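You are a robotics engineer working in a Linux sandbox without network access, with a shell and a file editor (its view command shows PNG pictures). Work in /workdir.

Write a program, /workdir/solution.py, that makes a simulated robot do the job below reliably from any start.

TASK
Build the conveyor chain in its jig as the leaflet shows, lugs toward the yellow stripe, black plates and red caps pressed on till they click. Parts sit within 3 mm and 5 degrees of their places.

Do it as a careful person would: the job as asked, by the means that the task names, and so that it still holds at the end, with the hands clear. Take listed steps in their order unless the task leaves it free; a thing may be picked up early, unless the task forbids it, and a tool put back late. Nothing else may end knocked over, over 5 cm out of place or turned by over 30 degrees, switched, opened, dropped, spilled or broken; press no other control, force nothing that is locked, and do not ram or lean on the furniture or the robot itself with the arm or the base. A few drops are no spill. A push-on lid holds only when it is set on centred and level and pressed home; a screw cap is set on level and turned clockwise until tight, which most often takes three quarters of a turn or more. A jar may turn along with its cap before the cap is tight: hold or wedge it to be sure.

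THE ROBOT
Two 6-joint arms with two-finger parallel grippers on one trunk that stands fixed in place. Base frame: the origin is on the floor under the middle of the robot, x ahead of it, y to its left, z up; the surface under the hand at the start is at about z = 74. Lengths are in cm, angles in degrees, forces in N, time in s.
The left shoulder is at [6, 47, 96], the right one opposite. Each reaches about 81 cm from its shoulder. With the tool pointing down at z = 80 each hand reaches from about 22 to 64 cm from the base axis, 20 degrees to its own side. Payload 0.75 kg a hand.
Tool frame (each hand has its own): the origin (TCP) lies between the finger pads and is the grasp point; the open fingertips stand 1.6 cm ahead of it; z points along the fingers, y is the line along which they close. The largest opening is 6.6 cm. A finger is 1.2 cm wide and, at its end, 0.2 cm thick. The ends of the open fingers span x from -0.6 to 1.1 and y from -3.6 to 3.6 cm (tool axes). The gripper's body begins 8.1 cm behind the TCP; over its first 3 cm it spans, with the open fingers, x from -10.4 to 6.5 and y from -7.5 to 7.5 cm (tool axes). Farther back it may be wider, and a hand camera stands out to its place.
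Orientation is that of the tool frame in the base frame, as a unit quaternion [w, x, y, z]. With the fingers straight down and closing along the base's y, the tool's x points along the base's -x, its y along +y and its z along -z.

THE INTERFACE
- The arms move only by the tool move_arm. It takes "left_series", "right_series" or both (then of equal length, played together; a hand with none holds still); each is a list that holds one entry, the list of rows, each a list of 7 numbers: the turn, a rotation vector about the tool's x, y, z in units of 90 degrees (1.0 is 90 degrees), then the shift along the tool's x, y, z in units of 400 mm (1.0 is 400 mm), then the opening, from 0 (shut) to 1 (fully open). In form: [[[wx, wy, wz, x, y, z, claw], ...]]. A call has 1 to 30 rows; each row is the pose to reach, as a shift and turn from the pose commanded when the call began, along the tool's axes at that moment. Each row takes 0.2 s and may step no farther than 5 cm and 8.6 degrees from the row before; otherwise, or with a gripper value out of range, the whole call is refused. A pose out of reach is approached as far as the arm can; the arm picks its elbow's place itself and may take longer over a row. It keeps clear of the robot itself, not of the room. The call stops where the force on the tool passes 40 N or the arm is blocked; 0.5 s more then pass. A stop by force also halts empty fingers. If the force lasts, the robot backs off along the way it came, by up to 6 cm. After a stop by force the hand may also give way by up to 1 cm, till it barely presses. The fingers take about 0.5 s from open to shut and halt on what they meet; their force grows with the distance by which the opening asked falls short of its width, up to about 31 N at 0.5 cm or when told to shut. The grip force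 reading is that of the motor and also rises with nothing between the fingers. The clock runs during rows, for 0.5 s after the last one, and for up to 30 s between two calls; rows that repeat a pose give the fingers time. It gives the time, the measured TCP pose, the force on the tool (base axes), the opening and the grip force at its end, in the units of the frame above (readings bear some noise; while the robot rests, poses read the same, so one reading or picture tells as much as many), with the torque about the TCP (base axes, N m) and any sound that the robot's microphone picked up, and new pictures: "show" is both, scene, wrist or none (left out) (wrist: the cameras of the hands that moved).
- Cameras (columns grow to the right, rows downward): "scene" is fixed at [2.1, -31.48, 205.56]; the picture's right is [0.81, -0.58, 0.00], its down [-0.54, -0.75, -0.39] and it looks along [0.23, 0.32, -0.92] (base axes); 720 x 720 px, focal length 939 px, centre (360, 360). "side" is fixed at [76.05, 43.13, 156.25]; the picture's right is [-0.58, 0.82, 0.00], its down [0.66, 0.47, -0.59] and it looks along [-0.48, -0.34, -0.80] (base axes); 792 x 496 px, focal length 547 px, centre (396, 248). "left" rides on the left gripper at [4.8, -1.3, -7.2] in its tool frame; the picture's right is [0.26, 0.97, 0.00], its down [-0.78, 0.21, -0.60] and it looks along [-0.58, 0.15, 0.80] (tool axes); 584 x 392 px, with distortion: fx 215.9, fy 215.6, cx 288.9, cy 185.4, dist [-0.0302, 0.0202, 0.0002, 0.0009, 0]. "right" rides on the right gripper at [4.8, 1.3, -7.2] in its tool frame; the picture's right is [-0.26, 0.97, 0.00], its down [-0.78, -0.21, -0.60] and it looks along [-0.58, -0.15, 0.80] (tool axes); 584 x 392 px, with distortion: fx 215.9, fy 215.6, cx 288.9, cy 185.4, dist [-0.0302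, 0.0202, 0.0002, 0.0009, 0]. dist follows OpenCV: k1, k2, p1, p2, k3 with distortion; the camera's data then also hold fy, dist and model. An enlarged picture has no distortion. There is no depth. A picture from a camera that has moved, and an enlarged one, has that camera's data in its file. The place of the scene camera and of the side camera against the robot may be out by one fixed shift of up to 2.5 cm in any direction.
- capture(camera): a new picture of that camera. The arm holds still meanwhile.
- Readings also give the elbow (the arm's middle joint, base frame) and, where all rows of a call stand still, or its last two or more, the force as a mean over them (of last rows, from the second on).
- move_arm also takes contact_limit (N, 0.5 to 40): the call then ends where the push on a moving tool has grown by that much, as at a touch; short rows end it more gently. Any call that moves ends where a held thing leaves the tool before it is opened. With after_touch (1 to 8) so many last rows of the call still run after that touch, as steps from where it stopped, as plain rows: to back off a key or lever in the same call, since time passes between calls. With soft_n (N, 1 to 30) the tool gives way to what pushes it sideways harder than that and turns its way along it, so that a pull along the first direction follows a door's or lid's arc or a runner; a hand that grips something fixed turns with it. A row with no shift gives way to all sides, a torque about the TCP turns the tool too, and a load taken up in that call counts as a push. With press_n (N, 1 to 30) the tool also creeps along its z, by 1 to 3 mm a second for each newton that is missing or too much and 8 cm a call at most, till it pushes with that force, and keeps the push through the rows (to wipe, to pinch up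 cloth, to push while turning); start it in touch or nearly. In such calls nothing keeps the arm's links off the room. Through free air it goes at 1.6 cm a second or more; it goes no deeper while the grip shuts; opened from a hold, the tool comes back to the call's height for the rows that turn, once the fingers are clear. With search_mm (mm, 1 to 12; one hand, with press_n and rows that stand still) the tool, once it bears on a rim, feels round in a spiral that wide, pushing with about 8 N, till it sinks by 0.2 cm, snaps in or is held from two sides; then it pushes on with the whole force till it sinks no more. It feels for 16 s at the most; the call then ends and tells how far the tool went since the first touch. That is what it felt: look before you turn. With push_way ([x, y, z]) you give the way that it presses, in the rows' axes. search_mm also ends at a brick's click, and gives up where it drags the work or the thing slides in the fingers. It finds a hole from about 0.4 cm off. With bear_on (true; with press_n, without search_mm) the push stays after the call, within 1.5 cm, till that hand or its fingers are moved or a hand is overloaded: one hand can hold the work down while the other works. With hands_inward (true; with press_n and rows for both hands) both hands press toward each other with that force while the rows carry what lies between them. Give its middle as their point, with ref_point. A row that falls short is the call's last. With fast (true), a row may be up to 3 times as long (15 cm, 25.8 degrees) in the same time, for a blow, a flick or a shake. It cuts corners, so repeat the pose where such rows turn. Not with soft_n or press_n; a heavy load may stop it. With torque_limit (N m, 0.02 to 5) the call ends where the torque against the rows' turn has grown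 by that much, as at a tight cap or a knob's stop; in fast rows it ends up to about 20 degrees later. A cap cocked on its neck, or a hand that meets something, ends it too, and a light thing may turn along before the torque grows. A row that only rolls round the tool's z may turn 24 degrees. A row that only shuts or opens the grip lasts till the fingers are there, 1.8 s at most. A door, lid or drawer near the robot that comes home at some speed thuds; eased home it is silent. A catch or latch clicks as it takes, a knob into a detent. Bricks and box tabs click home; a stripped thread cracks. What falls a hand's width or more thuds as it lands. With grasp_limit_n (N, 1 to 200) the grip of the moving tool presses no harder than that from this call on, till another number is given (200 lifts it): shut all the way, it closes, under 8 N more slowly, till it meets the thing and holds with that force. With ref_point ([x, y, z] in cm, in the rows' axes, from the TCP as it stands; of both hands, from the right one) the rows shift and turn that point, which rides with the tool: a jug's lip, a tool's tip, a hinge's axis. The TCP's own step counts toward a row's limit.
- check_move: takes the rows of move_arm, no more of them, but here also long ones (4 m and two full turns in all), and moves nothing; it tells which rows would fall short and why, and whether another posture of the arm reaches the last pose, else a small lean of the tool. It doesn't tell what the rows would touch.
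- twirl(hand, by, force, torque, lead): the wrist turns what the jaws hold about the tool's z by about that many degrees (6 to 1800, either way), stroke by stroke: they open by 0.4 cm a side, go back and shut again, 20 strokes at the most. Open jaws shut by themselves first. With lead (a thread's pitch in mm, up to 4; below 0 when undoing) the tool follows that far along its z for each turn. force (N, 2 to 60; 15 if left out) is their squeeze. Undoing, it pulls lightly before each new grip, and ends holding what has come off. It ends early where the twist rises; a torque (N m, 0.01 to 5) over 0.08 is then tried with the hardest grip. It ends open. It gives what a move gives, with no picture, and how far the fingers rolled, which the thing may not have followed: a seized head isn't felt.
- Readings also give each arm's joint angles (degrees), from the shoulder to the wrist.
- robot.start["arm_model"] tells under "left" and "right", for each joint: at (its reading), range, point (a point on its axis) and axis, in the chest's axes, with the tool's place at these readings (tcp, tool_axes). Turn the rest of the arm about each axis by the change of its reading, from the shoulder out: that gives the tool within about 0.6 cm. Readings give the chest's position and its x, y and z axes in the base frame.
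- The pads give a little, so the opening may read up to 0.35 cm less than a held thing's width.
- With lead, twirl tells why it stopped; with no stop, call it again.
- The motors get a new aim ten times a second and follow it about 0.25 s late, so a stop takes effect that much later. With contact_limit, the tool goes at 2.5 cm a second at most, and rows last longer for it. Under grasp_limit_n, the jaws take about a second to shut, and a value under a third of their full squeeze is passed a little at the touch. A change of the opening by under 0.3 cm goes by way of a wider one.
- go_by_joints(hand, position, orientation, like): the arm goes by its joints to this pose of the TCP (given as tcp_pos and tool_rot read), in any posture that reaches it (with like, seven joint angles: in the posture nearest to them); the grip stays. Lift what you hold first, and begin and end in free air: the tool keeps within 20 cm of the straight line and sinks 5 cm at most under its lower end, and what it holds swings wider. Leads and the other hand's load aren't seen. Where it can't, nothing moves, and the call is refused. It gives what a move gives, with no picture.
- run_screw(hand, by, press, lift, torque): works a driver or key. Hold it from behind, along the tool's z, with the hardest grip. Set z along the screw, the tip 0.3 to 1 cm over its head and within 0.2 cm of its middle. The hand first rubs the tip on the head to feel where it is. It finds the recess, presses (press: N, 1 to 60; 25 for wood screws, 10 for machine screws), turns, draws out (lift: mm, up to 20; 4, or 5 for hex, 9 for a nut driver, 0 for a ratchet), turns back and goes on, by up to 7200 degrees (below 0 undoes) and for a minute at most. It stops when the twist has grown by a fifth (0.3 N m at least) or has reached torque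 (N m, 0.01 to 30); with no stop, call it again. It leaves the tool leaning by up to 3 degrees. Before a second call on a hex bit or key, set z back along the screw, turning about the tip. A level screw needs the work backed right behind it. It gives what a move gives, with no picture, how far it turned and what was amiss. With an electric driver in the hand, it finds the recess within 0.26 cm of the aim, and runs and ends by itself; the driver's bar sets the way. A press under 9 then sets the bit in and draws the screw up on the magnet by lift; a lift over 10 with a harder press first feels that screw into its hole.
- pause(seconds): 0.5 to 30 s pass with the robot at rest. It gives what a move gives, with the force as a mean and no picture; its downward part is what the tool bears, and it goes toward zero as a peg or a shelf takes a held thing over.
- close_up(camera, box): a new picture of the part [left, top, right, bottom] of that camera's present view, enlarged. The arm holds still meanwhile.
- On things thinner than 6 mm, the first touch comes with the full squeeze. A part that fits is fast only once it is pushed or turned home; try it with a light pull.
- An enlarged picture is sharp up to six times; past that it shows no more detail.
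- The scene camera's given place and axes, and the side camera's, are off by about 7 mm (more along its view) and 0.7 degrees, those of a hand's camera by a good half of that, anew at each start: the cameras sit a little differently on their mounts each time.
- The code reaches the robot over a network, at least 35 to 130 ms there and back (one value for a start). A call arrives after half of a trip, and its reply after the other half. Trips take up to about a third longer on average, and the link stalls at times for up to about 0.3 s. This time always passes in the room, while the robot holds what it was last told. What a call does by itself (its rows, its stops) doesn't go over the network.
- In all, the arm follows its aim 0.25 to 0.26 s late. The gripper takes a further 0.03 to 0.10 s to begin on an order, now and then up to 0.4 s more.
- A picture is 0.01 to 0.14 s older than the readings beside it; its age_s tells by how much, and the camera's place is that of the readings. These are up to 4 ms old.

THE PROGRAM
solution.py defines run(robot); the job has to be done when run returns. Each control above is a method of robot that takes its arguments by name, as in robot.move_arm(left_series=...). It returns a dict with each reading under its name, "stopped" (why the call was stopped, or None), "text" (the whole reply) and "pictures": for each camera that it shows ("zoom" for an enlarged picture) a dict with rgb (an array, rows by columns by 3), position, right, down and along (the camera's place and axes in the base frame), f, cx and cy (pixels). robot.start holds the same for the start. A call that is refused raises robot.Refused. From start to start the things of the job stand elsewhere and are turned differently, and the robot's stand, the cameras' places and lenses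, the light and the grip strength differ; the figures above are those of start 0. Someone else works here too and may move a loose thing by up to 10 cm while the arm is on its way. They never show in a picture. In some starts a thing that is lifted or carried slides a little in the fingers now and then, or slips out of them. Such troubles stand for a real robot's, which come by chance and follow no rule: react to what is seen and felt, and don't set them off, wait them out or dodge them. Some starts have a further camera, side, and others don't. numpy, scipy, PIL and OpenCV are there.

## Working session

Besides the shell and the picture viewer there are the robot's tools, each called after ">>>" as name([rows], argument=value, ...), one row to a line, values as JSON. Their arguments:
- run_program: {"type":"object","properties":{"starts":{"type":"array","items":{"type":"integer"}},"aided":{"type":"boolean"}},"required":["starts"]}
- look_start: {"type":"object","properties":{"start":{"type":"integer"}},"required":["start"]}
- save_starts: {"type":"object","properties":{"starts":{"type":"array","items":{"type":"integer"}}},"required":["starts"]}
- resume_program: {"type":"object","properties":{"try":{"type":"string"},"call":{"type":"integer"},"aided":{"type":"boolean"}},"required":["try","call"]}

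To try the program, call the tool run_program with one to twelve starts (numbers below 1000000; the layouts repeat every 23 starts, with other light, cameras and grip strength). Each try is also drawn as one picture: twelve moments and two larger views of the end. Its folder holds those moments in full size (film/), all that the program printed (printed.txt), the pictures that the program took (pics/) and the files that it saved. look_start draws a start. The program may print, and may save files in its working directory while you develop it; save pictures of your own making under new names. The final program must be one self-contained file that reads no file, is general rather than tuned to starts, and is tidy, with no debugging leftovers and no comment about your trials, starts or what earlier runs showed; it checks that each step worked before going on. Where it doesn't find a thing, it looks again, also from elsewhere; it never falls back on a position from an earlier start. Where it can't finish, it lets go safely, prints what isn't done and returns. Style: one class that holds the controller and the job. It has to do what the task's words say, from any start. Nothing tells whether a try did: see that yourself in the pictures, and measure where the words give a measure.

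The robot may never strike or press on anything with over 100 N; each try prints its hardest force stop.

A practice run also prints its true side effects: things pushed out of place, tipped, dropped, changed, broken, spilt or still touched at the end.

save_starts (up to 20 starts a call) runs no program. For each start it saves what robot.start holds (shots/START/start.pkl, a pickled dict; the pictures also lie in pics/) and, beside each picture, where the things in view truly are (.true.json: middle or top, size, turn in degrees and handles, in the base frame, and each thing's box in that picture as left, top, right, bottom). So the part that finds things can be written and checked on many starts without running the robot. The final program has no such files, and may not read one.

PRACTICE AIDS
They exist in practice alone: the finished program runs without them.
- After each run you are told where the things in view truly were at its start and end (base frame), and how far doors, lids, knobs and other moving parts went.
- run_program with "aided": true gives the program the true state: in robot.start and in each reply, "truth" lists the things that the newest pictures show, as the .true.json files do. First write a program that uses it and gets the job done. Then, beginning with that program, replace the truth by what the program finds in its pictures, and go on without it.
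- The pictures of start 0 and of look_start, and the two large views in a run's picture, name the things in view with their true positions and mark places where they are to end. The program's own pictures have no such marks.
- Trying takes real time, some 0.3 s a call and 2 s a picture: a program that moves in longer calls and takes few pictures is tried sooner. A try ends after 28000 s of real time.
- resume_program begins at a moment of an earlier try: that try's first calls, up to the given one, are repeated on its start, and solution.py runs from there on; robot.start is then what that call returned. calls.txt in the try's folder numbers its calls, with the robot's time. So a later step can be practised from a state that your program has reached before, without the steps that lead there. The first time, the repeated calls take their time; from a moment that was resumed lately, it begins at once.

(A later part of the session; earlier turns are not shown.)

```bash
cd /workdir && cat src/50_arm.py src/55_kinds.py src/60_class.py
```

```text
# ---------------------------------------------------------------- arm geometry

DOWN = np.diag([-1.0, 1.0, -1.0])
JOINT_AXES = np.eye(3)[[2, 1, 1, 2, 1, 2]]
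JOINT_LIMITS = np.array([[-120, -12, 19, -120, 18, -168], [120, 78, 150, 120, 120, 168]])
JOINT_STIFFNESS = np.array([43.0, 265, 227, 10, 37, 10]) * 100 * np.pi / 180
JOINT_FRICTION = np.array([0.2, 0.87, 0.4, 0.28, 0.28, 0.28])
JOINT_LAG = np.array([0.0, -0.75, 0.35, -0.15, -0.3, 0.0])

# How the fingers' true pose differs from the readings: joint offsets, an offset at the tool,
# a shift of the shoulder, and a rest that changes as the arm moves.
OFFSETS, AT_TOOL, AT_BASE, REST = slice(0, 6), slice(6, 12), slice(12, 15), slice(15, 21)
ERROR_SPREAD = np.r_[np.radians([3, 1, 1, 2.5, 2, 2.5]), np.radians([0.4] * 3), [0.15] * 3, 2.5, 2.5, 1.5,
                     np.radians([0.3] * 3), [0.15] * 3]


def read_tool(reply, side):
    return pose(reply[side + "_tcp_pos"], Rotation.from_quat(np.roll(reply[side + "_tool_rot"], -1)).as_matrix())


def new_arm(side, start):
    model = start["arm_model"][side]
    points = np.array([model["point"][k] for k in (1, 3, 5)] + [model["tcp"]])
    upper, fore, hand = norm(np.diff(points, axis=0), axis=1)
    arm = SimpleNamespace(side=side, sign=np.sign(points[0, 1]), shoulder=points[0] + start["chest position"],
                          lengths=(0, upper, fore, 0, hand, 0), aim=read_tool(start, side), lag=JOINT_LAG.copy(),
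                          opening=FULL_OPENING, width=start[side + "_grip_width"], held=None,
                          errors=np.zeros(len(ERROR_SPREAD)), doubt=np.diag(ERROR_SPREAD ** 2), parked=False)
    arm.errors[AT_TOOL][3] = 0.3
    arm.joints = joints_at(arm, arm.aim)
    arm.mount = inv(arm.aim) @ camera_of(start["pictures"][side])
    arm.eye = shifted(arm.mount, -arm.errors[AT_TOOL][3:])
    arm.view = new_picture(start["pictures"][side], arm.aim @ arm.mount)
    return arm


def tool_at(arm, joints):
    frame = pose(arm.shoulder)
    for axis, angle, length in zip(JOINT_AXES, np.radians(joints), arm.lengths):
        frame[:3, :3] = frame[:3, :3] @ turn(axis * angle)
        frame[:3, 3] += frame[:3, 2] * length
    return frame


def joints_at(arm, tools):
    """Joint angles in degrees for one or many tool poses. Out of reach the elbow is straight."""
    _, upper, fore, _, hand, _ = arm.lengths
    x, y, z = (tools[..., :3, 3] - hand * tools[..., :3, 2] - arm.shoulder).reshape(-1, 3).T
    waist = np.arctan2(y, x)
    elbow = np.arccos(np.clip((x * x + y * y + z * z - upper ** 2 - fore ** 2) / (2 * upper * fore), -1, 1))
    shoulder = np.arctan2(np.hypot(x, y), z) - np.arctan2(fore * np.sin(elbow), upper + fore * np.cos(elbow))
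    forearm = Rotation.from_euler("ZY", np.c_[waist, shoulder + elbow]).as_matrix()
    wrist = (forearm.transpose(0, 2, 1) @ tools[..., :3, :3].reshape(-1, 3, 3)).transpose(1, 2, 0)
    angles = np.c_[waist, shoulder, elbow, np.arctan2(wrist[1, 2], wrist[0, 2]),
                   np.arccos(np.clip(wrist[2, 2], -1, 1)), np.arctan2(wrist[2, 1], -wrist[2, 0])]
    return np.degrees(angles).reshape(*tools.shape[:-2], 6)


def true_tool(arm, errors=None):
    """Where the fingers are, by the joint readings and what is known of their errors."""
    errors = arm.errors if errors is None else errors
    tool = tool_at(arm, arm.joints + np.degrees(errors[OFFSETS])) @ nudged(np.eye(4), errors[AT_TOOL], np.zeros(3))
    return shifted(nudged(tool, errors[REST], tool[:3, 3]), errors[AT_BASE])


def joints_for(arm, tools):
    """The joint readings at which the fingers truly have these poses."""
    tools = np.array(tools)
    tools[..., :3, 3] -= arm.errors[AT_BASE] + arm.errors[REST][3:]
    tools[..., :3, :3] = turn(-arm.errors[REST][:3]) @ tools[..., :3, :3]
    tools = tools @ inv(nudged(np.eye(4), arm.errors[AT_TOOL], np.zeros(3)))
    return joints_at(arm, tools) - np.degrees(arm.errors[OFFSETS])


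def error_rates(arm):
    """How the fingers turn and shift with each of the errors."""
    tool = true_tool(arm)
    return np.array([gap(true_tool(arm, arm.errors + step), tool) for step in np.eye(len(arm.errors)) * 1e-4]).T * 1e4


def run_up(arm):
    """Degrees a cm for each joint in a descent that moves them all while the fingertips go straight down."""
    rates = error_rates(arm)[:, OFFSETS]
    rates = rates[3:] + np.cross(rates[:3].T, true_tool(arm)[:3, 2] * FINGERTIP).T
    ways = np.radians([0.6, 0, 0.9, 0, 0, 1.0])
    ways[[1, 3, 4]] = np.linalg.solve(rates[:, [1, 3, 4]], -UP - rates @ ways)
    return np.clip(np.degrees(ways), -5, 5)


def learn(arm, tool, information):
    """Kalman update of the errors from the fingers' pose as a picture gave it."""
    rates = error_rates(arm)
    before = rates @ arm.doubt @ rates.T
    gain = arm.doubt @ rates.T @ inv(before)
    for _ in range(3):
        arm.errors += gain @ gap(tool, true_tool(arm))
    arm.doubt -= gain @ (before - inv(inv(before) + information)) @ gain.T


def forget(arm, way):
    """Lets the local rest of the errors fade after the joints have gone that many degrees."""
    keep = np.ones(len(arm.errors))
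    keep[REST] = np.exp(-(way + 0.5) / 30)
    arm.errors *= keep
    arm.doubt = arm.doubt * np.outer(keep, keep) + np.diag((1 - keep ** 2) * ERROR_SPREAD ** 2)


def rows_for(arm, aims):
    steps = [inv(arm.aim) @ aim for aim in aims]
    return [np.r_[turn_of(step[:3, :3]) * 2 / np.pi, step[:3, 3] / 40, arm.opening / FULL_OPENING].tolist()
            for step in steps]


def line(start, goal):
    """Poses along the straight way from start to goal."""
    step = gap(goal, start)
    count = int(max(norm(step[3:]), np.degrees(norm(step[:3])) / 3)) + 1
    return [nudged(start, step * (k + 1) / count, start[:3, 3]) for k in range(count)]


# ---------------------------------------------------------------- the kinds of parts and their seats

def new_kind(name, shape, turns, holds=(), level=0.0, entries=(), clicks=False):
    """A kind of thing, which looks the same at the yaws in `turns`.

    A hold is (gripped point, height of the fingertips, yaw of the hand, width, cost), and gives grasps that lean
    about the line of the grip. `level` is the height of the seated part's underside over the jig's top, and
    `entries` are the heights at which it must be lined up on its way down.
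    """
    grasps = []
    for (point, low, yaw, width, cost), flip, lean in product(holds, (0, 180), np.radians(range(-48, 49, 8))):
        depth = (point[2] - low - 0.5 * abs(np.sin(lean))) / np.cos(lean)
        tool = pose(point, DOWN @ turn((0, lean, 0)), yaw + flip) @ pose(UP * (depth - FINGERTIP))
        grasps.append(SimpleNamespace(tool=tool, width=width, cost=cost + 6 * lean ** 2, flush=low == 0,
                                      steady=cost < 3 and abs(lean) < 0.6))
    corners = np.vstack([corners for _, corners in shape.solids])
    return SimpleNamespace(name=name, shape=shape, turns=np.array([pose(yaw=yaw) for yaw in turns]), grasps=grasps,
                           corners=corners, radius=norm(corners[:, :2], axis=1).max(), height=corners[:, 2].max(),
                           level=level, entries=entries, clicks=clicks)


ROUND = range(0, 360, 20)
PIN_TOP, NECK_TOP, POST_TOP, BUSH_TOP = 3.7, 2.4, 2.0, 1.9
PIN_LINK = new_kind("pin link", pin_link_shape(), (0, 180), level=-SHEET, entries=[0],
                    holds=[((0, 0, 1.0), 0.8, 90, 5.86, 0), ((0, 0, 0.2), 0, 0, 2.39, 3)]
                    + [((ENDS[1], 0, 1.8), 0.7, yaw, 0.78, 4) for yaw in (0, 45, 90, 135)])
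BUSH_LINK = new_kind("bush link", bush_link_shape(), (0, 180), level=0, entries=[PIN_TOP, POST_TOP],
                     holds=[((ENDS[1], 0, 1.0), 0.6, 90, 1.48, 0), ((0, 0, 0.2), 0, 0, 2.39, 2.5)]
                     + [((ENDS[1], 0, 1.0), 0.6, yaw, 1.48, 1.5) for yaw in (50, 130)])
ROLLER = new_kind("roller", roller_shape(), ROUND, level=SHEET, entries=[PIN_TOP, NECK_TOP, BUSH_TOP],
                  holds=[((0, 0, 0.6), 0.3, 0, 2.86, 0)])
BLACK_PLATE = new_kind("black plate", black_plate_shape(), (0, 180), level=2.0, entries=[PIN_TOP, NECK_TOP],
                       holds=[((x, 0, 0.2), low, 0, 2.39, 2 * x + 1 + 2 * low) for x in (0, 1.1, 2.2)
                              for low in (0, -0.25, -0.5)], clicks=True)
LUG_PLATE = new_kind("lug plate", lug_plate_shape(), (0,), level=2.4, entries=[PIN_TOP],
                     holds=[((0, 2.015, 1.0), 0.6, 0, 0.33, 0), ((0, 2.015, 0.8), 0.4, 90, 2.76, 1.5)])
CAP = new_kind("cap", cap_shape(), ROUND, level=2.8, entries=[PIN_TOP], holds=[((0, 0, 0.45), 0.2, 0, 1.5, 0)],
               clicks=True)
TRAY = new_kind("tray", tray_shape(), (0, 180))
KINDS = (PIN_LINK, BUSH_LINK, ROLLER, BLACK_PLATE, LUG_PLATE, CAP, TRAY)

# The leaflet's steps in their order, with the chain's joints numbered from 0 to 5 along the jig.
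INNER, OUTER = ([0, 1], [2, 3], [4, 5]), ([1, 2], [3, 4])


def new_seat(kind, joints):
    """A place in the chain, with the heights of the tops that a part has to get over on its way there."""
    stands = {PIN_TOP: any(0 < joint < 5 for joint in joints), POST_TOP: 0 in joints or 5 in joints}
    return SimpleNamespace(kind=kind, joints=joints, pose=pose(((np.mean(joints) - 2.5) * PITCH, 0, kind.level)),
                           entries=[top for top in kind.entries if stands.get(top, True)])


SEATS = [new_seat(kind, joints) for kind, places in (
    (PIN_LINK, OUTER), (BUSH_LINK, INNER), (ROLLER, [[k] for k in range(6)]), (BLACK_PLATE, INNER),
    (LUG_PLATE, OUTER), (CAP, [[k] for k in range(1, 5)])) for joints in places]

JIG = jig_shape()
TABLE_TOP = block_solids(oblong(-200, 200, -200, 200), 0, TABLE)
JIG_TEMPLATE = new_template(JIG_HEIGHT, 3, 180, (oblong(-16, 16, -2.975, 2.1), BLUE), (STRIPE, YELLOW))
LEAFLET_TEMPLATE = new_template(0, 1.5, 25, ([(0, 21.1), (0, -21.1)], LIGHT), ([(8, 22), (0, 21.1)], LIGHT),
                                ([(0, -21.1), (8, -22)], LIGHT))
# Outlines to search for, the share of each that must show, and the kinds that it may turn out to be.
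SOUGHT = ((new_template(0.4, 4, 90, (TRAY_OUTLINE, LIGHT)), 0.65, [TRAY]),
          (new_template(0.6, 12, 0, (circle(0.78, 12)[:, :2], RED)), 0.78, [CAP]),
          (new_template(1.5, 10, 0, (circle(1.45, 12)[:, :2], LIGHT), (circle(0.78, 12)[::-1, :2], LIGHT)), 0.8,
           [ROLLER]),
          (new_template(0.7, 8, 90, (OUTLINE, DARK)), 0.68, [BUSH_LINK, BLACK_PLATE]),
          (new_template(0.7, 8, 90, (OUTLINE, ANY)), 0.8, [PIN_LINK, LUG_PLATE]),
          (new_template(1.0, 8, 90, (OUTLINE, ANY), *[(circle(0.44, 6)[:, :2] + (x, 0), ANY) for x in ENDS * 2]), 0.7,
           [LUG_PLATE]))


def resting(kind, frame, play):
    """A measured pose, set level if it nearly is, and then down on the table if that is within the play."""
    if tilt_of(frame) > (2 if kind is BLACK_PLATE or kind is LUG_PLATE else 4):
        return frame
    frame = pose(frame[:3, 3], yaw=yaw_of(frame))
    if frame[2, 3] < TABLE + play and play:
        frame[2, 3] = TABLE
    return frame


# ---------------------------------------------------------------- the robot at work

CARRY_LEVEL = TABLE + 12.5
SLACKS = (1.6, 0.7)
DETOUR = 4.0
FEELERS = np.vstack([np.zeros((2, 3)), circle(0.08, 4), circle(0.15, 5)])


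class ChainBuilder:
    """Finds the parts with the hand cameras and sets them into the jig one by one."""

    def __init__(self, robot):
        self.robot = robot
        self.arms = [new_arm(side, robot.start) for side in ("left", "right")]
        self.jig = None
        self.clicked = self.troubled = False
        self.loose = []
        self.leaflet = []
        self.built = []

    # ------------------------------------------------------------ moving

    def send(self, arm, aims):
        """Plays the commanded poses as rows and takes the readings at their end."""
        reply = self.robot.move_arm(**{arm.side + "_series": [rows_for(arm, aims)]})
        joints = joints_at(arm, read_tool(reply, arm.side))
        forget(arm, norm(joints - arm.joints))
        arm.aim, arm.joints, arm.width = aims[-1], joints, reply[arm.side + "_grip_width"]
        self.clicked |= any(sound in str(reply.get("heard")) for sound in ("snap", "click"))
        if reply["stopped"] or "out of reach" in reply["text"]:
            arm.aim = tool_at(arm, joints)
            raise RuntimeError(f"the {arm.side} arm stopped: {reply['stopped'] or 'out of reach'}")

    def drive(self, arm, commands, pace=4.0, tail=()):
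        """Runs through the commanded joint angles at about `pace` cm a row, and then through the tail row by row."""
        commands = np.vstack([joints_at(arm, arm.aim), commands])
        aims = [tool_at(arm, joints) for joints in commands]
        steps = np.array([gap(after, before) for before, after in zip(aims, aims[1:])])
        rows = np.maximum(norm(steps[:, 3:], axis=1) / pace, np.degrees(norm(steps[:, :3], axis=1)) / 7.5)
        marks = np.r_[0, np.cumsum(rows + 1e-6)]
        ticks = np.linspace(0, marks[-1], int(marks[-1]) + 2)[1:]
        commands = np.array([np.interp(ticks, marks, one) for one in commands.T]).T
        aims = [tool_at(arm, joints) for joints in [*commands, *tail]]
        for first in range(0, len(aims), 23):
            self.send(arm, aims[first:first + 23])

    def led(self, arm, wanted):
        """The commands that take the joints along a path: each joint is led by its friction."""
        if (wanted[:, 2] < 9).any():
            raise RuntimeError(f"the {arm.side} arm cannot reach that far")
        ways = np.diff(np.vstack([arm.joints, wanted]), axis=0)
        return wanted + arm.lag + JOINT_FRICTION * np.clip(ways / 0.1, -1, 1)

    def follow(self, arm, path, pace=4.0, push=0.0):
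        """Goes along true poses and ends pushing down with `push` N."""
        commands = self.led(arm, joints_for(arm, path))
        if push:
            commands = np.vstack([commands, commands[-1] - push * error_rates(arm)[5, OFFSETS] / JOINT_STIFFNESS])
        self.drive(arm, commands, pace)

    def move(self, arm, goal, pace=2.0, push=0.0):
        self.follow(arm, line(true_tool(arm), goal), pace, push)

    def land(self, arm, goal, touches=False):
        """Comes down on a pose with every joint in motion, so that friction leaves the same lag each time."""
        wanted, ways = joints_for(arm, goal), run_up(arm)
        onto = self.led(arm, np.linspace(arm.joints, wanted - ways, 4)[1:])
        last = wanted + arm.lag + JOINT_FRICTION * np.sign(ways)
        shares = (0.8, 0.65, 0.52, 0.4, 0.27, 0.13, 0) if touches else (0.6, 0.3, 0.1, 0)
        self.drive(arm, onto, 2.0, [onto[-1]] + [last - share * ways for share in shares])
        miss = gap(goal, true_tool(arm)) * ([0, 0, 1, 1, 1, 0] if touches else 1)
        if not touches or true_tool(arm)[2, 3] - goal[2, 3] < 0.7:
            short = joints_for(arm, nudged(true_tool(arm), miss, goal[:3, 3])) - arm.joints
            arm.lag += (0.6 if touches else 0.8) * short / max(1, np.abs(short).max() / 1.5)
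        return norm(miss * [2, 2, 2, 1, 1, 0.5])

    def rub(self, arm):
        """Rubs a lightly pressed part to and fro with the wrist while the waist sweeps it across."""
        beats = np.arange(1, 29) * np.pi / 2
        swings = np.outer(np.sin(beats / 7), [0.55, 0, 0, 0, 0, 0.55]) + np.outer(np.sin(beats), [0, 0, 0, 0, 1.6, 0])
        self.send(arm, [tool_at(arm, joints) for joints in joints_at(arm, arm.aim) + swings])

    def settle(self, arm, goal, within=0.06, tries=4):
        """Works the hand onto a pose in free air."""
        for _ in range(tries):
            if self.land(arm, goal) < within:
                return

    def travel(self, arm, goal):
        """Goes up, swings over everything on the table and comes down to the goal."""
        for other in self.arms:
            if other is not arm:
                self.park(other)
        arm.parked = False
        self.swing(arm, goal)

    def swing(self, arm, goal):
        here = true_tool(arm)
        up, over = (shifted(end, UP * max(CARRY_LEVEL - end[2, 3], 0)) for end in (here, goal))
        shares = np.linspace(0, 1, 25)[1:]
        first, last = joints_at(arm, np.array([up, over]))
        across = [tool_at(arm, first + (last - first) * share) for share in shares]
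        for tool, share in zip(across, shares):
            tool[2, 3] = up[2, 3] + (over[2, 3] - up[2, 3]) * share
        rise = line(here, up) if up[2, 3] > here[2, 3] else []
        fall = line(over, goal) if over[2, 3] > goal[2, 3] else []
        arm.lag = JOINT_LAG.copy()
        self.follow(arm, rise + across + fall)

    def free(self, arm):
        """Lifts a hand off whatever it met, and takes its commanded pose from the readings if the two have parted."""
        with suppress(RuntimeError):
            self.send(arm, [shifted(arm.aim, UP * rise) for rise in range(1, 7)])
        aim = tool_at(arm, arm.joints + JOINT_LAG - JOINT_FRICTION * [0, 1, 1, 0, -1, 0])
        if norm(gap(aim, arm.aim) * [20, 20, 20, 1, 1, 1]) > 1.2:
            arm.aim = aim

    def park(self, arm):
        if not arm.parked:
            self.swing(arm, pose((32, 40 * arm.sign, TABLE + 24), DOWN))
            arm.parked = True

    def set_opening(self, arm, opening):
        opening = float(np.clip(opening, 0, FULL_OPENING))
        if opening != arm.opening:
            arm.opening = opening
            self.send(arm, [arm.aim])

    # ------------------------------------------------------------ looking

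    def snap(self, arm, box):
        """An enlarged picture from a hand's camera, with the camera where it is believed to be."""
        shot = self.robot.close_up(camera=arm.side, box=[int(edge) for edge in box])["pictures"]["zoom"]
        arm.joints = joints_at(arm, camera_of(shot) @ inv(arm.mount))
        return new_picture(shot, true_tool(arm) @ arm.eye)

    def look(self, arm, points, margin=0.0):
        """A picture that holds the given points, with a margin in cm around them."""
        whole = arm.view
        whole.camera = true_tool(arm) @ arm.eye
        pixels = project(whole, np.reshape(points, (-1, 1, 3)) + circle(margin, 8)).reshape(-1, 2)
        low = np.clip(pixels.min(0), 0, whole.size - 40)
        return self.snap(arm, [*low, *np.clip(pixels.max(0), low + 40, whole.size)])

    def in_hand(self, arm):
        """The solids of a hand and of what it holds."""
        tool = true_tool(arm)
        solids = solids_at(fingers_shape(arm.width), tool)
        return solids + (solids_at(arm.held.kind.shape, tool @ arm.held.grip) if arm.held else [])

    def find_fingers(self, arm):
        """Learns where the camera sits against the fingers."""
        corners = [finger_point(4, side, 0, 1, rise) for side in (-1, 1) for rise in (-1, 3.5)]
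        guess, doubt = np.eye(4), spread(0.3, 0.4)
        for opening in (1.5, 4.0):
            self.set_opening(arm, opening)
            picture = self.look(arm, carry(true_tool(arm), corners), 0.5)
            picture.camera = arm.eye
            shape = fingers_shape(arm.width)
            found = fit(shape, guess, [picture], doubt, 20, start=slide(shape, guess, picture, picture.f / 9))
            if found.score < 0.6:
                return False
            guess, doubt = found.pose, inv(inv(doubt) + found.information)
        arm.eye = inv(guess) @ arm.eye
        return True

    def assembly(self):
        """The jig with all that is built in it, as one shape."""
        shape = new_shape()
        add_shape(shape, JIG, np.eye(4))
        for seat in self.built:
            add_shape(shape, seat.kind.shape, seat.pose)
        return shape

    def locate(self, arm, picture):
        """Corrects the belief about the arm from a picture of the jig; tells whether the jig was made out."""
        shape, hiders, tool, rates = self.assembly(), self.in_hand(arm), true_tool(arm), error_rates(arm)
        doubt = rates @ arm.doubt @ rates.T
        found = fit(shape, self.jig, [picture], doubt, 12, hiders, tool[:3, 3])
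        if found.score < 0.6:
            start = slide(shape, self.jig, picture, picture.f / 8, hiders, (-4, -2, 0, 2, 4))
            start = fit(shape, self.jig, [picture], doubt * 4, 24, hiders, tool[:3, 3], start).pose
            again = fit(shape, self.jig, [picture], doubt, 8, hiders, tool[:3, 3], start)
            found = max(found, again, key=lambda one: one.score)
        if found.score < 0.42:
            return False
        learn(arm, self.jig @ inv(found.pose) @ tool, found.information)
        picture.camera = true_tool(arm) @ arm.eye
        return True

    def look_at_jig(self, arm):
        return self.locate(arm, self.look(arm, carry(self.jig, [(-16, 0, 0), (16, 0, 0)]), 5))

    def view_pose(self, arm, spot, height, yaw):
        """A pose from which a spot on the table shows clear of the fingers; it leans where the spot is far."""
        spot = np.array([*spot, TABLE])
        upright = pose(spot, DOWN, yaw) @ pose((0.24 * height - 3, 0, -height))
        axis = unit(np.cross(spot - arm.shoulder, UP))
        for lean in np.radians(sorted(range(-24, 45, 4), key=abs)):
            tool = nudged(upright, np.r_[axis * lean, 0, 0, 0], spot)
            tool[2, 3] = TABLE + height
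            if (joints_for(arm, tool)[1:3] > (-5, 35)).all():
                break
        return tool

    def find_jig(self, arm):
        for spot in ((44, 6), (44, -14), (44, 26), (58, 6)):
            self.travel(arm, self.view_pose(arm, spot, 28, 0))
            picture = self.look(arm, (*spot, TABLE), 26)
            for guess in search(JIG_TEMPLATE, picture, WORK_AREA, 0.5):
                guess = shifted(guess, UP * JIG_HEIGHT)
                found = fit(JIG, guess, [picture], spread(3, 2), 16, self.in_hand(arm))
                found = fit(JIG, found.pose, [picture], spread(3, 2), 8, self.in_hand(arm))
                if found.score > 0.45:
                    if self.jig is None:
                        self.jig = pose(guess[:3, 3], yaw=yaw_of(found.pose))
                    learn(arm, self.jig @ inv(found.pose) @ true_tool(arm), inv(spread(1, 0.5)))
                    return
        raise RuntimeError("the jig was not found")

    def calibrate(self, arm):
        """Learns the arm's errors by looking at the jig from several sides."""
        for spot in ((42, 30), (50, 18), (38, 6)):
            self.travel(arm, self.view_pose(arm, (spot[0], spot[1] * arm.sign), 14, 0))
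            if self.find_fingers(arm):
                break
        else:
            raise RuntimeError(f"the {arm.side} fingers were not made out")
        self.set_opening(arm, FULL_OPENING)
        self.find_jig(arm)
        for along, height, yaw in ((4, 18, 0), (10, 13, 40), (-4, 13, -50), (8, 13, -140)):
            spot = self.jig[:2, 3] + (0, along * arm.sign)
            self.travel(arm, self.view_pose(arm, spot, height, yaw * arm.sign))
            self.look_at_jig(arm)
```

```bash
cd /workdir && cat src/65_scan.py src/70_plan.py src/75_handle.py src/80_job.py
```

```text
    # ------------------------------------------------------------ finding the parts

    def obstacles(self, but=None):
        """The solids of all that stands on the table."""
        solids = self.leaflet + solids_at(self.assembly(), self.jig)
        return sum((solids_at(thing.kind.shape, thing.pose) for thing in self.loose if thing is not but), solids)

    def find_leaflet(self, arm):
        spot = self.jig[:2, 3] + (22, 0)
        self.travel(arm, self.view_pose(arm, spot, 32, -15 * arm.sign))
        picture = self.look(arm, (*spot, TABLE), 32)
        for frame in search(LEAFLET_TEMPLATE, picture, spot + [[-1, -1], [1, 1]], 0.6):
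            self.leaflet = solids_at(leaflet_shape(), frame)
            return

    def identify(self, arm, kinds, guess):
        """Takes a close look at something seen, and notes it if it is one of the kinds."""
        picture = self.look(arm, carry(guess, kinds[0].corners), 1.2)
        hiders = self.in_hand(arm)
        tries = []
        for kind in kinds:
            for yaw in (0, 180) if kind is LUG_PLATE else (0,):
                found = fit(kind.shape, guess @ pose(yaw=yaw), [picture], spread(3, 0.8), 20, hiders)
                tries.append((fit(kind.shape, found.pose, [picture], spread(4, 0.8), 8, hiders), kind))
        found, kind = max(tries, key=lambda one: (one[0].score - 0.35) * one[0].count)
        if found.score > 0.52 and -1 < found.pose[2, 3] - TABLE < 3:
            self.loose.append(SimpleNamespace(kind=kind, pose=resting(kind, found.pose, 0.5), misses=[]))

    def scan(self, arm, spot, leeway=0.0):
        """Looks over the table around a spot and notes the things there that are not known yet."""
        self.set_opening(arm, FULL_OPENING)
        self.travel(arm, self.view_pose(arm, spot, 32, 0))
        area = np.array(spot) + [[-11, -14], [11, 14]]
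        area[0, 0] = max(area[0, 0], self.jig[0, 3] - 22.5)
        picture = self.look(arm, np.c_[oblong(*area.T.ravel()), [TABLE] * 4], 4)
        for template, least, kinds in SOUGHT:
            for guess in search(template, picture, area, least - leeway):
                middle = guess[None, :3, 3] + UP * 0.3
                known = [solid for thing in self.loose if (thing.kind is TRAY) == (kinds[0] is TRAY)
                         for solid in solids_at(thing.kind.shape, thing.pose)]
                if not hidden(middle, picture.camera[:3, 3], known + self.leaflet + solids_at(JIG, self.jig), 0.3)[0]:
                    self.identify(arm, kinds, guess)

    def survey(self, arm, leeway=0.0):
        """Scans an arm's half of the table."""
        for ahead, aside in ((-14, 12), (2, 12), (18, 12), (18, 36), (2, 36), (-14, 36)):
            self.scan(arm, self.jig[:2, 3] + (ahead, aside * arm.sign), leeway)

    def sight(self, arm, part):
        """Measures a loose part's pose afresh; tells whether it is still there."""
        picture = self.look(arm, carry(part.pose, part.kind.corners), 1.5)
        shape, hiders = part.kind.shape, self.in_hand(arm)
        doubt = spread(3 if part.kind.radius > 2 else 0.5, 0.4)
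        found = fit(shape, part.pose, [picture], doubt, 14, hiders)
        if found.score < 0.65:
            start = slide(shape, part.pose, picture, 60, hiders, (-5, 0, 5))
            start = fit(shape, start, [picture], doubt, 20, hiders).pose
            found = max(found, fit(shape, start, [picture], doubt, 8, hiders), key=lambda one: one.score)
        if found.score > 0.45:
            part.pose = resting(part.kind, found.pose, 0)
        return found.score > 0.45

    # ------------------------------------------------------------ choosing arm and grasp

    def strain(self, arm, tools):
        """A cost for each pose that grows toward the joints' limits and is infinite beyond them."""
        raised = np.array(tools)
        raised[..., 2, 3] = CARRY_LEVEL
        joints = joints_for(arm, [tools, raised])
        room = np.minimum(joints - JOINT_LIMITS[0], JOINT_LIMITS[1] - joints).min((0, -1))
        return np.where(room > 0, 2 * np.exp(-np.abs(room) / 8), np.inf)

    def crowding(self, part, frame, slack):
        """A cost for each turn and grasp of a part at a pose, by how near the hand comes to other things."""
        edge = 18.5 + np.mean([arm.errors[AT_BASE][0] for arm in self.arms])
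        solids = self.obstacles(part) + block_solids(oblong(-50, edge, -60, 60), 0, 83) + TABLE_TOP
        solids = [solid for solid in solids if clearance(frame[:3, 3], [solid]) < 17]
        costs = []
        for grasp in part.kind.grasps:
            points, needed = hand_points(min(grasp.width + slack, FULL_OPENING), grasp.width)
            points = np.array([carry(tool, points) for tool in frame @ part.kind.turns @ grasp.tool])
            costs.append(6 * np.maximum(1 - clearance(points + UP * 0.3, solids) / needed, 0).max(1) ** 2)
        return np.array(costs).T

    def free_spots(self, part):
        """Poses on the table, with room all round, at which a part could be set down."""
        spots = np.array([(*self.jig[:2, 3] + step, TABLE) for step in product(range(-15, 16, 3), range(-30, 31, 3))])
        room = clearance(spots - UP * 10, self.obstacles(part)) - part.kind.radius
        keep = (room > min(3, room.max() - 1)) & (spots[:, 0] > 31)
        yaws = range(0, 360 // len(part.kind.turns), 30)
        return np.array([pose(spot, yaw=yaw) for spot in spots[keep] for yaw in yaws])

    def plan(self, part, seat):
        """The cheapest next move for a part: into its seat, or to a spot from which it can get there."""
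        kind = part.kind
        tools = kind.turns[:, None] @ np.array([grasp.tool for grasp in kind.grasps])
        own = np.array([grasp.cost for grasp in kind.grasps])
        home = self.jig @ seat.pose
        at_home = self.crowding(part, home, 0.7) + [0 if grasp.steady else np.inf for grasp in kind.grasps]
        at_part = np.array([self.crowding(part, part.pose, slack) + 0.5 / slack for slack in SLACKS])
        for missed in part.misses:
            at_part += 3 * np.exp(-norm((part.pose @ tools - missed).reshape(*tools.shape[:2], -1), axis=-1))
        takes = [at_part + self.strain(arm, part.pose @ tools) + own for arm in self.arms]
        seats = [at_home + self.strain(arm, home @ tools) for arm in self.arms]
        goals, gives = home[None], [cost[None] for cost in seats]
        if min((take.min((0, 1)) + cost.min(0)).min() for take, cost in zip(takes, seats)) > DETOUR:
            spots = self.free_spots(part)
            at_spots = [self.strain(arm, spots[:, None, None] @ tools) for arm in self.arms]
            onward = np.min([(there.min(1) + own + cost.min(0)).min(1) for there, cost in zip(at_spots, seats)], axis=0)
            onward += DETOUR + 0.02 * norm(spots[:, :3, 3] - home[:3, 3], axis=1)
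            goals = np.vstack([goals, spots])
            gives = [np.vstack([give, there + onward[:, None, None]]) for give, there in zip(gives, at_spots)]
        totals = np.array([take.min((0, 1)) + give.min((0, 1)) for take, give in zip(takes, gives)])
        side, index = least_at(totals)
        slack, turned = least_at(takes[side][..., index])
        goal, goal_turned = least_at(gives[side][..., index])
        return SimpleNamespace(cost=totals.min(), arm=self.arms[side], part=part, grasp=kind.grasps[index],
                               slack=SLACKS[slack], turn=kind.turns[turned], goal=goals[goal],
                               goal_turn=kind.turns[goal_turned], seats=goal == 0)

    # ------------------------------------------------------------ handling a part

    def pick(self, plan):
        """Takes the part, over which the hand stands."""
        arm, part, grasp = plan.arm, plan.part, plan.grasp
        tool = plan.turn @ grasp.tool
        top = min(part.kind.height - grasp.tool[2, 3] + FINGERTIP, 3) + 0.5
        self.settle(arm, shifted(part.pose @ tool, UP * max(top, 1.8)), 0.25)
        if not self.sight(arm, part):
            raise RuntimeError(f"the {part.kind.name} was lost from sight")
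        arm.opening = min(grasp.width + plan.slack, FULL_OPENING)
        part.misses.append(part.pose @ tool)
        self.settle(arm, shifted(part.pose @ tool, UP * max(top, 1.2)), 0.1)
        self.land(arm, shifted(part.pose @ tool, -UP * 0.25 * grasp.flush), touches=True)
        before = true_tool(arm)
        if before[2, 3] > (part.pose @ tool)[2, 3] + 0.5:
            raise RuntimeError(f"the fingers did not get down around the {part.kind.name}")
        self.set_opening(arm, 0)
        if abs(arm.width + 0.15 - grasp.width) > 0.35 or arm.width < 0.03:
            self.set_opening(arm, grasp.width + plan.slack)
            raise RuntimeError(f"the fingers missed the {part.kind.name}")
        part.grip = inv(before) @ part.pose @ plan.turn
        part.grip[1, 3] = inv(grasp.tool)[1, 3]
        arm.held, part.grasp = part, grasp
        self.move(arm, shifted(before, UP * 2.5))
        self.look_at_held(arm)

    def watch_held(self, arm, picture):
        """Measures how the held part sits in the fingers."""
        part, tool = arm.held, true_tool(arm)
        shape, guess = part.kind.shape, tool @ part.grip
        hiders, tips = solids_at(fingers_shape(arm.width), tool), carry(tool, UP)
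        doubt = spread(2 if part.kind.radius > 2 else 1, 0.12)
        found = fit(shape, guess, [picture], doubt, 10, hiders, tips)
        for swing in (0, -10, 10, -20, 20, -35, 35):
            if found.score < 0.6:
                start = nudged(guess, np.r_[tool[:3, 1] * np.radians(swing), 0, 0, 0], tips)
                start = fit(shape, slide(shape, start, picture, 40, hiders), [picture], doubt * 9, 20, hiders).pose
                found = max(found, fit(shape, start, [picture], doubt, 8, hiders), key=lambda one: one.score)
        if found.score < 0.4:
            raise RuntimeError(f"the {part.kind.name} was not made out in the fingers")
        part.grip = inv(tool) @ found.pose

    def check_grip(self, arm):
        """Refuses a grip in which the part has turned or slid too far to be set in."""
        lean = np.degrees(np.arccos(-arm.held.grip[2, 2]))
        slid = carry(inv(arm.held.grip), UP * FINGERTIP) - carry(arm.held.grasp.tool, UP * FINGERTIP)
        if lean > 40 or abs(arm.held.grip[1, 2]) > 0.2 or slid[2] > (0.22 if arm.held.grasp.flush else 0.65):
            raise RuntimeError(f"the {arm.held.kind.name} has slid in the fingers")

    def look_at_held(self, arm):
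        self.watch_held(arm, self.look(arm, carry(true_tool(arm) @ arm.held.grip, arm.held.kind.corners), 1.5))

    def let_go(self, arm, slack=0.9):
        part, arm.held = arm.held, None
        part.pose, part.misses = true_tool(arm) @ part.grip, []
        self.set_opening(arm, arm.width + slack)

    def set_down(self, arm, goal):
        """Stands the held part on the table."""
        part = arm.held
        self.travel(arm, shifted(goal @ inv(part.grip), UP * 2.5))
        with suppress(RuntimeError):
            self.look_at_held(arm)
        self.settle(arm, shifted(goal @ inv(part.grip), UP * 0.5), 0.25, 2)
        self.land(arm, shifted(goal @ inv(part.grip), -UP * 0.15), touches=True)
        self.let_go(arm, 1.4)
        part.pose = goal

    def watch_seat(self, arm, seat, height):
        """Looks at a seat and at the part held over it."""
        points = carry(self.jig @ seat.pose, seat.kind.corners)
        picture = self.look(arm, [points, points + UP * (height - seat.kind.level)], 5.5 - 0.9 * seat.kind.radius)
        self.watch_held(arm, picture)
        if not self.locate(arm, picture) and not self.look_at_jig(arm):
            raise RuntimeError("the jig was not made out")

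    def over_seat(self, arm, seat, turned, height):
        """The pose of the hand at which its part is right over the seat, at a height from the jig's top."""
        self.check_grip(arm)
        return shifted(self.jig @ seat.pose @ turned @ inv(arm.held.grip), UP * (height - seat.kind.level))

    def line_up(self, arm, seat, turned, height):
        for _ in range(4):
            self.settle(arm, self.over_seat(arm, seat, turned, height), 0.1)
            self.watch_seat(arm, seat, height)
            if norm(gap(self.over_seat(arm, seat, turned, height), true_tool(arm)) * [2, 2, 2, 1, 1, 0.4]) < 0.15:
                return

    def height_of(self, seat, frame):
        """How high over the jig's top the higher end of a part is."""
        ends = ENDS if len(seat.joints) > 1 else [0]
        return carry(inv(self.jig) @ frame, [(x, 0, 0) for x in ends])[:, 2].max()

    def enter(self, arm, seat, turned, entry):
        """Gets the held part over the top of a pin, post or bush, or over a pocket's rim."""
        pocket = seat.kind is PIN_LINK
        for attempt, aside in enumerate(FEELERS):
            self.land(arm, shifted(self.over_seat(arm, seat, turned, entry - (0.35 if pocket else 0.5)), aside), True)
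            if pocket:
                self.rub(arm)
            self.watch_seat(arm, seat, entry)
            height = self.height_of(seat, true_tool(arm) @ arm.held.grip)
            dbg('ENTRY', seat.kind.name, seat.joints, entry, attempt, 'h=%.2f' % height, fg(gap(inv(self.jig) @ true_tool(arm) @ arm.held.grip, seat.pose @ turned)), 'click' * self.clicked)
            if self.clicked or height < entry - (0.1 if pocket or entry == NECK_TOP and seat.kind.clicks else 0.2):
                return
        raise RuntimeError(f"the {seat.kind.name} did not go on")

    def press_home(self, arm, seat):
        """Pushes the held part down until it lies on the one below it, or clicks."""
        kind = seat.kind
        for push in (5, 9, 13, 17) if kind.clicks else (2, 3, 4):
            height = self.height_of(seat, true_tool(arm) @ arm.held.grip)
            self.move(arm, shifted(true_tool(arm), UP * (kind.level - height)), 0.7, push)
            self.watch_seat(arm, seat, kind.level)
            down = self.height_of(seat, true_tool(arm) @ arm.held.grip) < kind.level + 0.25
            dbg('PUSH', push, 'h=%.2f' % self.height_of(seat, true_tool(arm) @ arm.held.grip), 'click' * self.clicked)
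            if self.clicked if kind.clicks else down:
                break
        self.move(arm, true_tool(arm))

    def check_seat(self, arm, seat, part):
        """Looks at a part that has left the fingers, and counts it as built if it is home in the seat."""
        self.set_opening(arm, FULL_OPENING)
        if not self.sight(arm, part):
            return self.look_for(arm, part)
        off = inv(self.jig @ seat.pose) @ part.pose
        dbg('SEATED', seat.kind.name, seat.joints, fmt(off), 'click' * self.clicked)
        if np.abs(off[:3, 3]).max() < 0.28 and tilt_of(off) < 5 and self.clicked >= seat.kind.clicks:
            self.loose = [thing for thing in self.loose if thing is not part]
            self.built.append(seat)

    def insert(self, arm, seat, turned):
        """Lowers the held part into its seat and lets go."""
        part = arm.held
        self.travel(arm, self.over_seat(arm, seat, turned, seat.entries[0] + 2))
        self.look_at_jig(arm)
        self.watch_seat(arm, seat, seat.entries[0] + 2)
        self.line_up(arm, seat, turned, seat.entries[0] + 0.4)
        self.clicked = False
        for entry in seat.entries:
            self.enter(arm, seat, turned, entry)
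        self.press_home(arm, seat)
        self.let_go(arm)
        self.move(arm, shifted(true_tool(arm), UP * 3.5))
        self.check_seat(arm, seat, part)
    # ------------------------------------------------------------ the job

    def reaches(self, plan):
        """Asks the robot whether the hand gets to a part without meeting the robot's body."""
        arm = plan.arm
        aim = tool_at(arm, joints_for(arm, shifted(plan.part.pose @ plan.turn @ plan.grasp.tool, -UP * 0.7)))
        if aim[0, 3] > 32:
            return True
        reply = self.robot.check_move(**{arm.side + "_series": [rows_for(arm, [aim])]})
        return "body" not in reply["text"]

    def look_for(self, arm, part):
        """Forgets a part that is not where it was, and looks around there."""
        self.loose = [thing for thing in self.loose if thing is not part]
        self.scan(arm, part.pose[:2, 3])

    def approach(self, seat):
        """Chooses a part for a seat and brings a hand over it; gives the plan once the part was seen there."""
        for _ in range(12):
            for leeway, arm in product((0, 0.1), self.arms):
                if not any(thing.kind is seat.kind for thing in self.loose):
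                    self.survey(arm, leeway)
            plans = [self.plan(thing, seat) for thing in self.loose if thing.kind is seat.kind]
            plan = min(plans, key=lambda one: one.cost - 0.03 * one.part.pose[1, 3], default=None)
            if plan is None or plan.cost == np.inf:
                break
            dbg('PLAN', seat.kind.name, seat.joints, plan.arm.side, 'cost %.1f' % plan.cost, fmt(plan.part.pose), 'tool', fmt(plan.part.pose @ plan.turn @ plan.grasp.tool @ pose(axes=DOWN)), 'w', plan.grasp.width, plan.slack, plan.seats, fmt(plan.goal))
            arm, part, before = plan.arm, plan.part, plan.part.pose
            self.travel(arm, shifted(before @ plan.turn @ plan.grasp.tool, UP * 7))
            self.set_opening(arm, FULL_OPENING)
            if not self.sight(arm, part):
                self.look_for(arm, part)
            elif not self.reaches(plan):
                part.misses.append(part.pose @ plan.turn @ plan.grasp.tool)
            elif norm(gap(part.pose, before) * [5, 5, 5, 1, 1, 1]) < 0.9:
                return plan
        return None

    def advance(self, seat):
        """Moves a part into the seat or nearer to it; tells whether there was one to move."""
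        self.clicked = False
        plan = self.approach(seat)
        if plan:
            self.pick(plan)
            if plan.seats:
                self.insert(plan.arm, seat, plan.goal_turn)
            else:
                self.set_down(plan.arm, plan.goal @ plan.goal_turn)
        return plan is not None

    def recover(self, arm, seat):
        """Gets a hand clear after trouble, and puts down or looks for the part that it had."""
        part = arm.held
        last_seen = part and true_tool(arm) @ part.grip
        if not arm.parked:
            self.free(arm)
        if part and arm.width > 0.15:
            spots = self.free_spots(part)
            spots = (spots[:, None] @ part.kind.turns).reshape(-1, 4, 4)
            tools = spots @ inv(part.grip)
            costs = self.strain(arm, tools) + 0.01 * norm(joints_for(arm, tools) - arm.joints, axis=1)
            self.set_down(arm, spots[costs.argmin()])
        elif part:
            self.let_go(arm)
            part.pose = last_seen
            self.check_seat(arm, seat, part)

    def fill(self, seat):
        """Tries until a seat holds its part; tells whether it does."""
        for _ in range(12):
            try:
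                if self.troubled:
                    for arm in self.arms:
                        self.recover(arm, seat)
                    self.troubled = False
                elif not self.advance(seat):
                    return False
            except (RuntimeError, self.robot.Refused) as trouble:
                dbg('TROUBLE', trouble)
                self.troubled = True
            if self.built and self.built[-1] is seat:
                return True
        return False

    def prepare(self):
        for arm in self.arms[::-1]:
            self.calibrate(arm)
            if not self.leaflet:
                self.find_leaflet(arm)
            self.survey(arm)
        for thing in self.loose: dbg('FOUND', thing.kind.name, fmt(thing.pose))
        dbg('COUNTS', [sum(t.kind is k for t in self.loose) for k in KINDS])

    def work(self):
        self.prepare()
        for seat in SEATS[len(self.built):]:
            if not self.fill(seat):
                print(f"Not done: the {seat.kind.name} at joints {seat.joints} and all steps after it.")
                break
        for arm in self.arms:
            self.park(arm)


def run(robot):
    ChainBuilder(robot).work()
```

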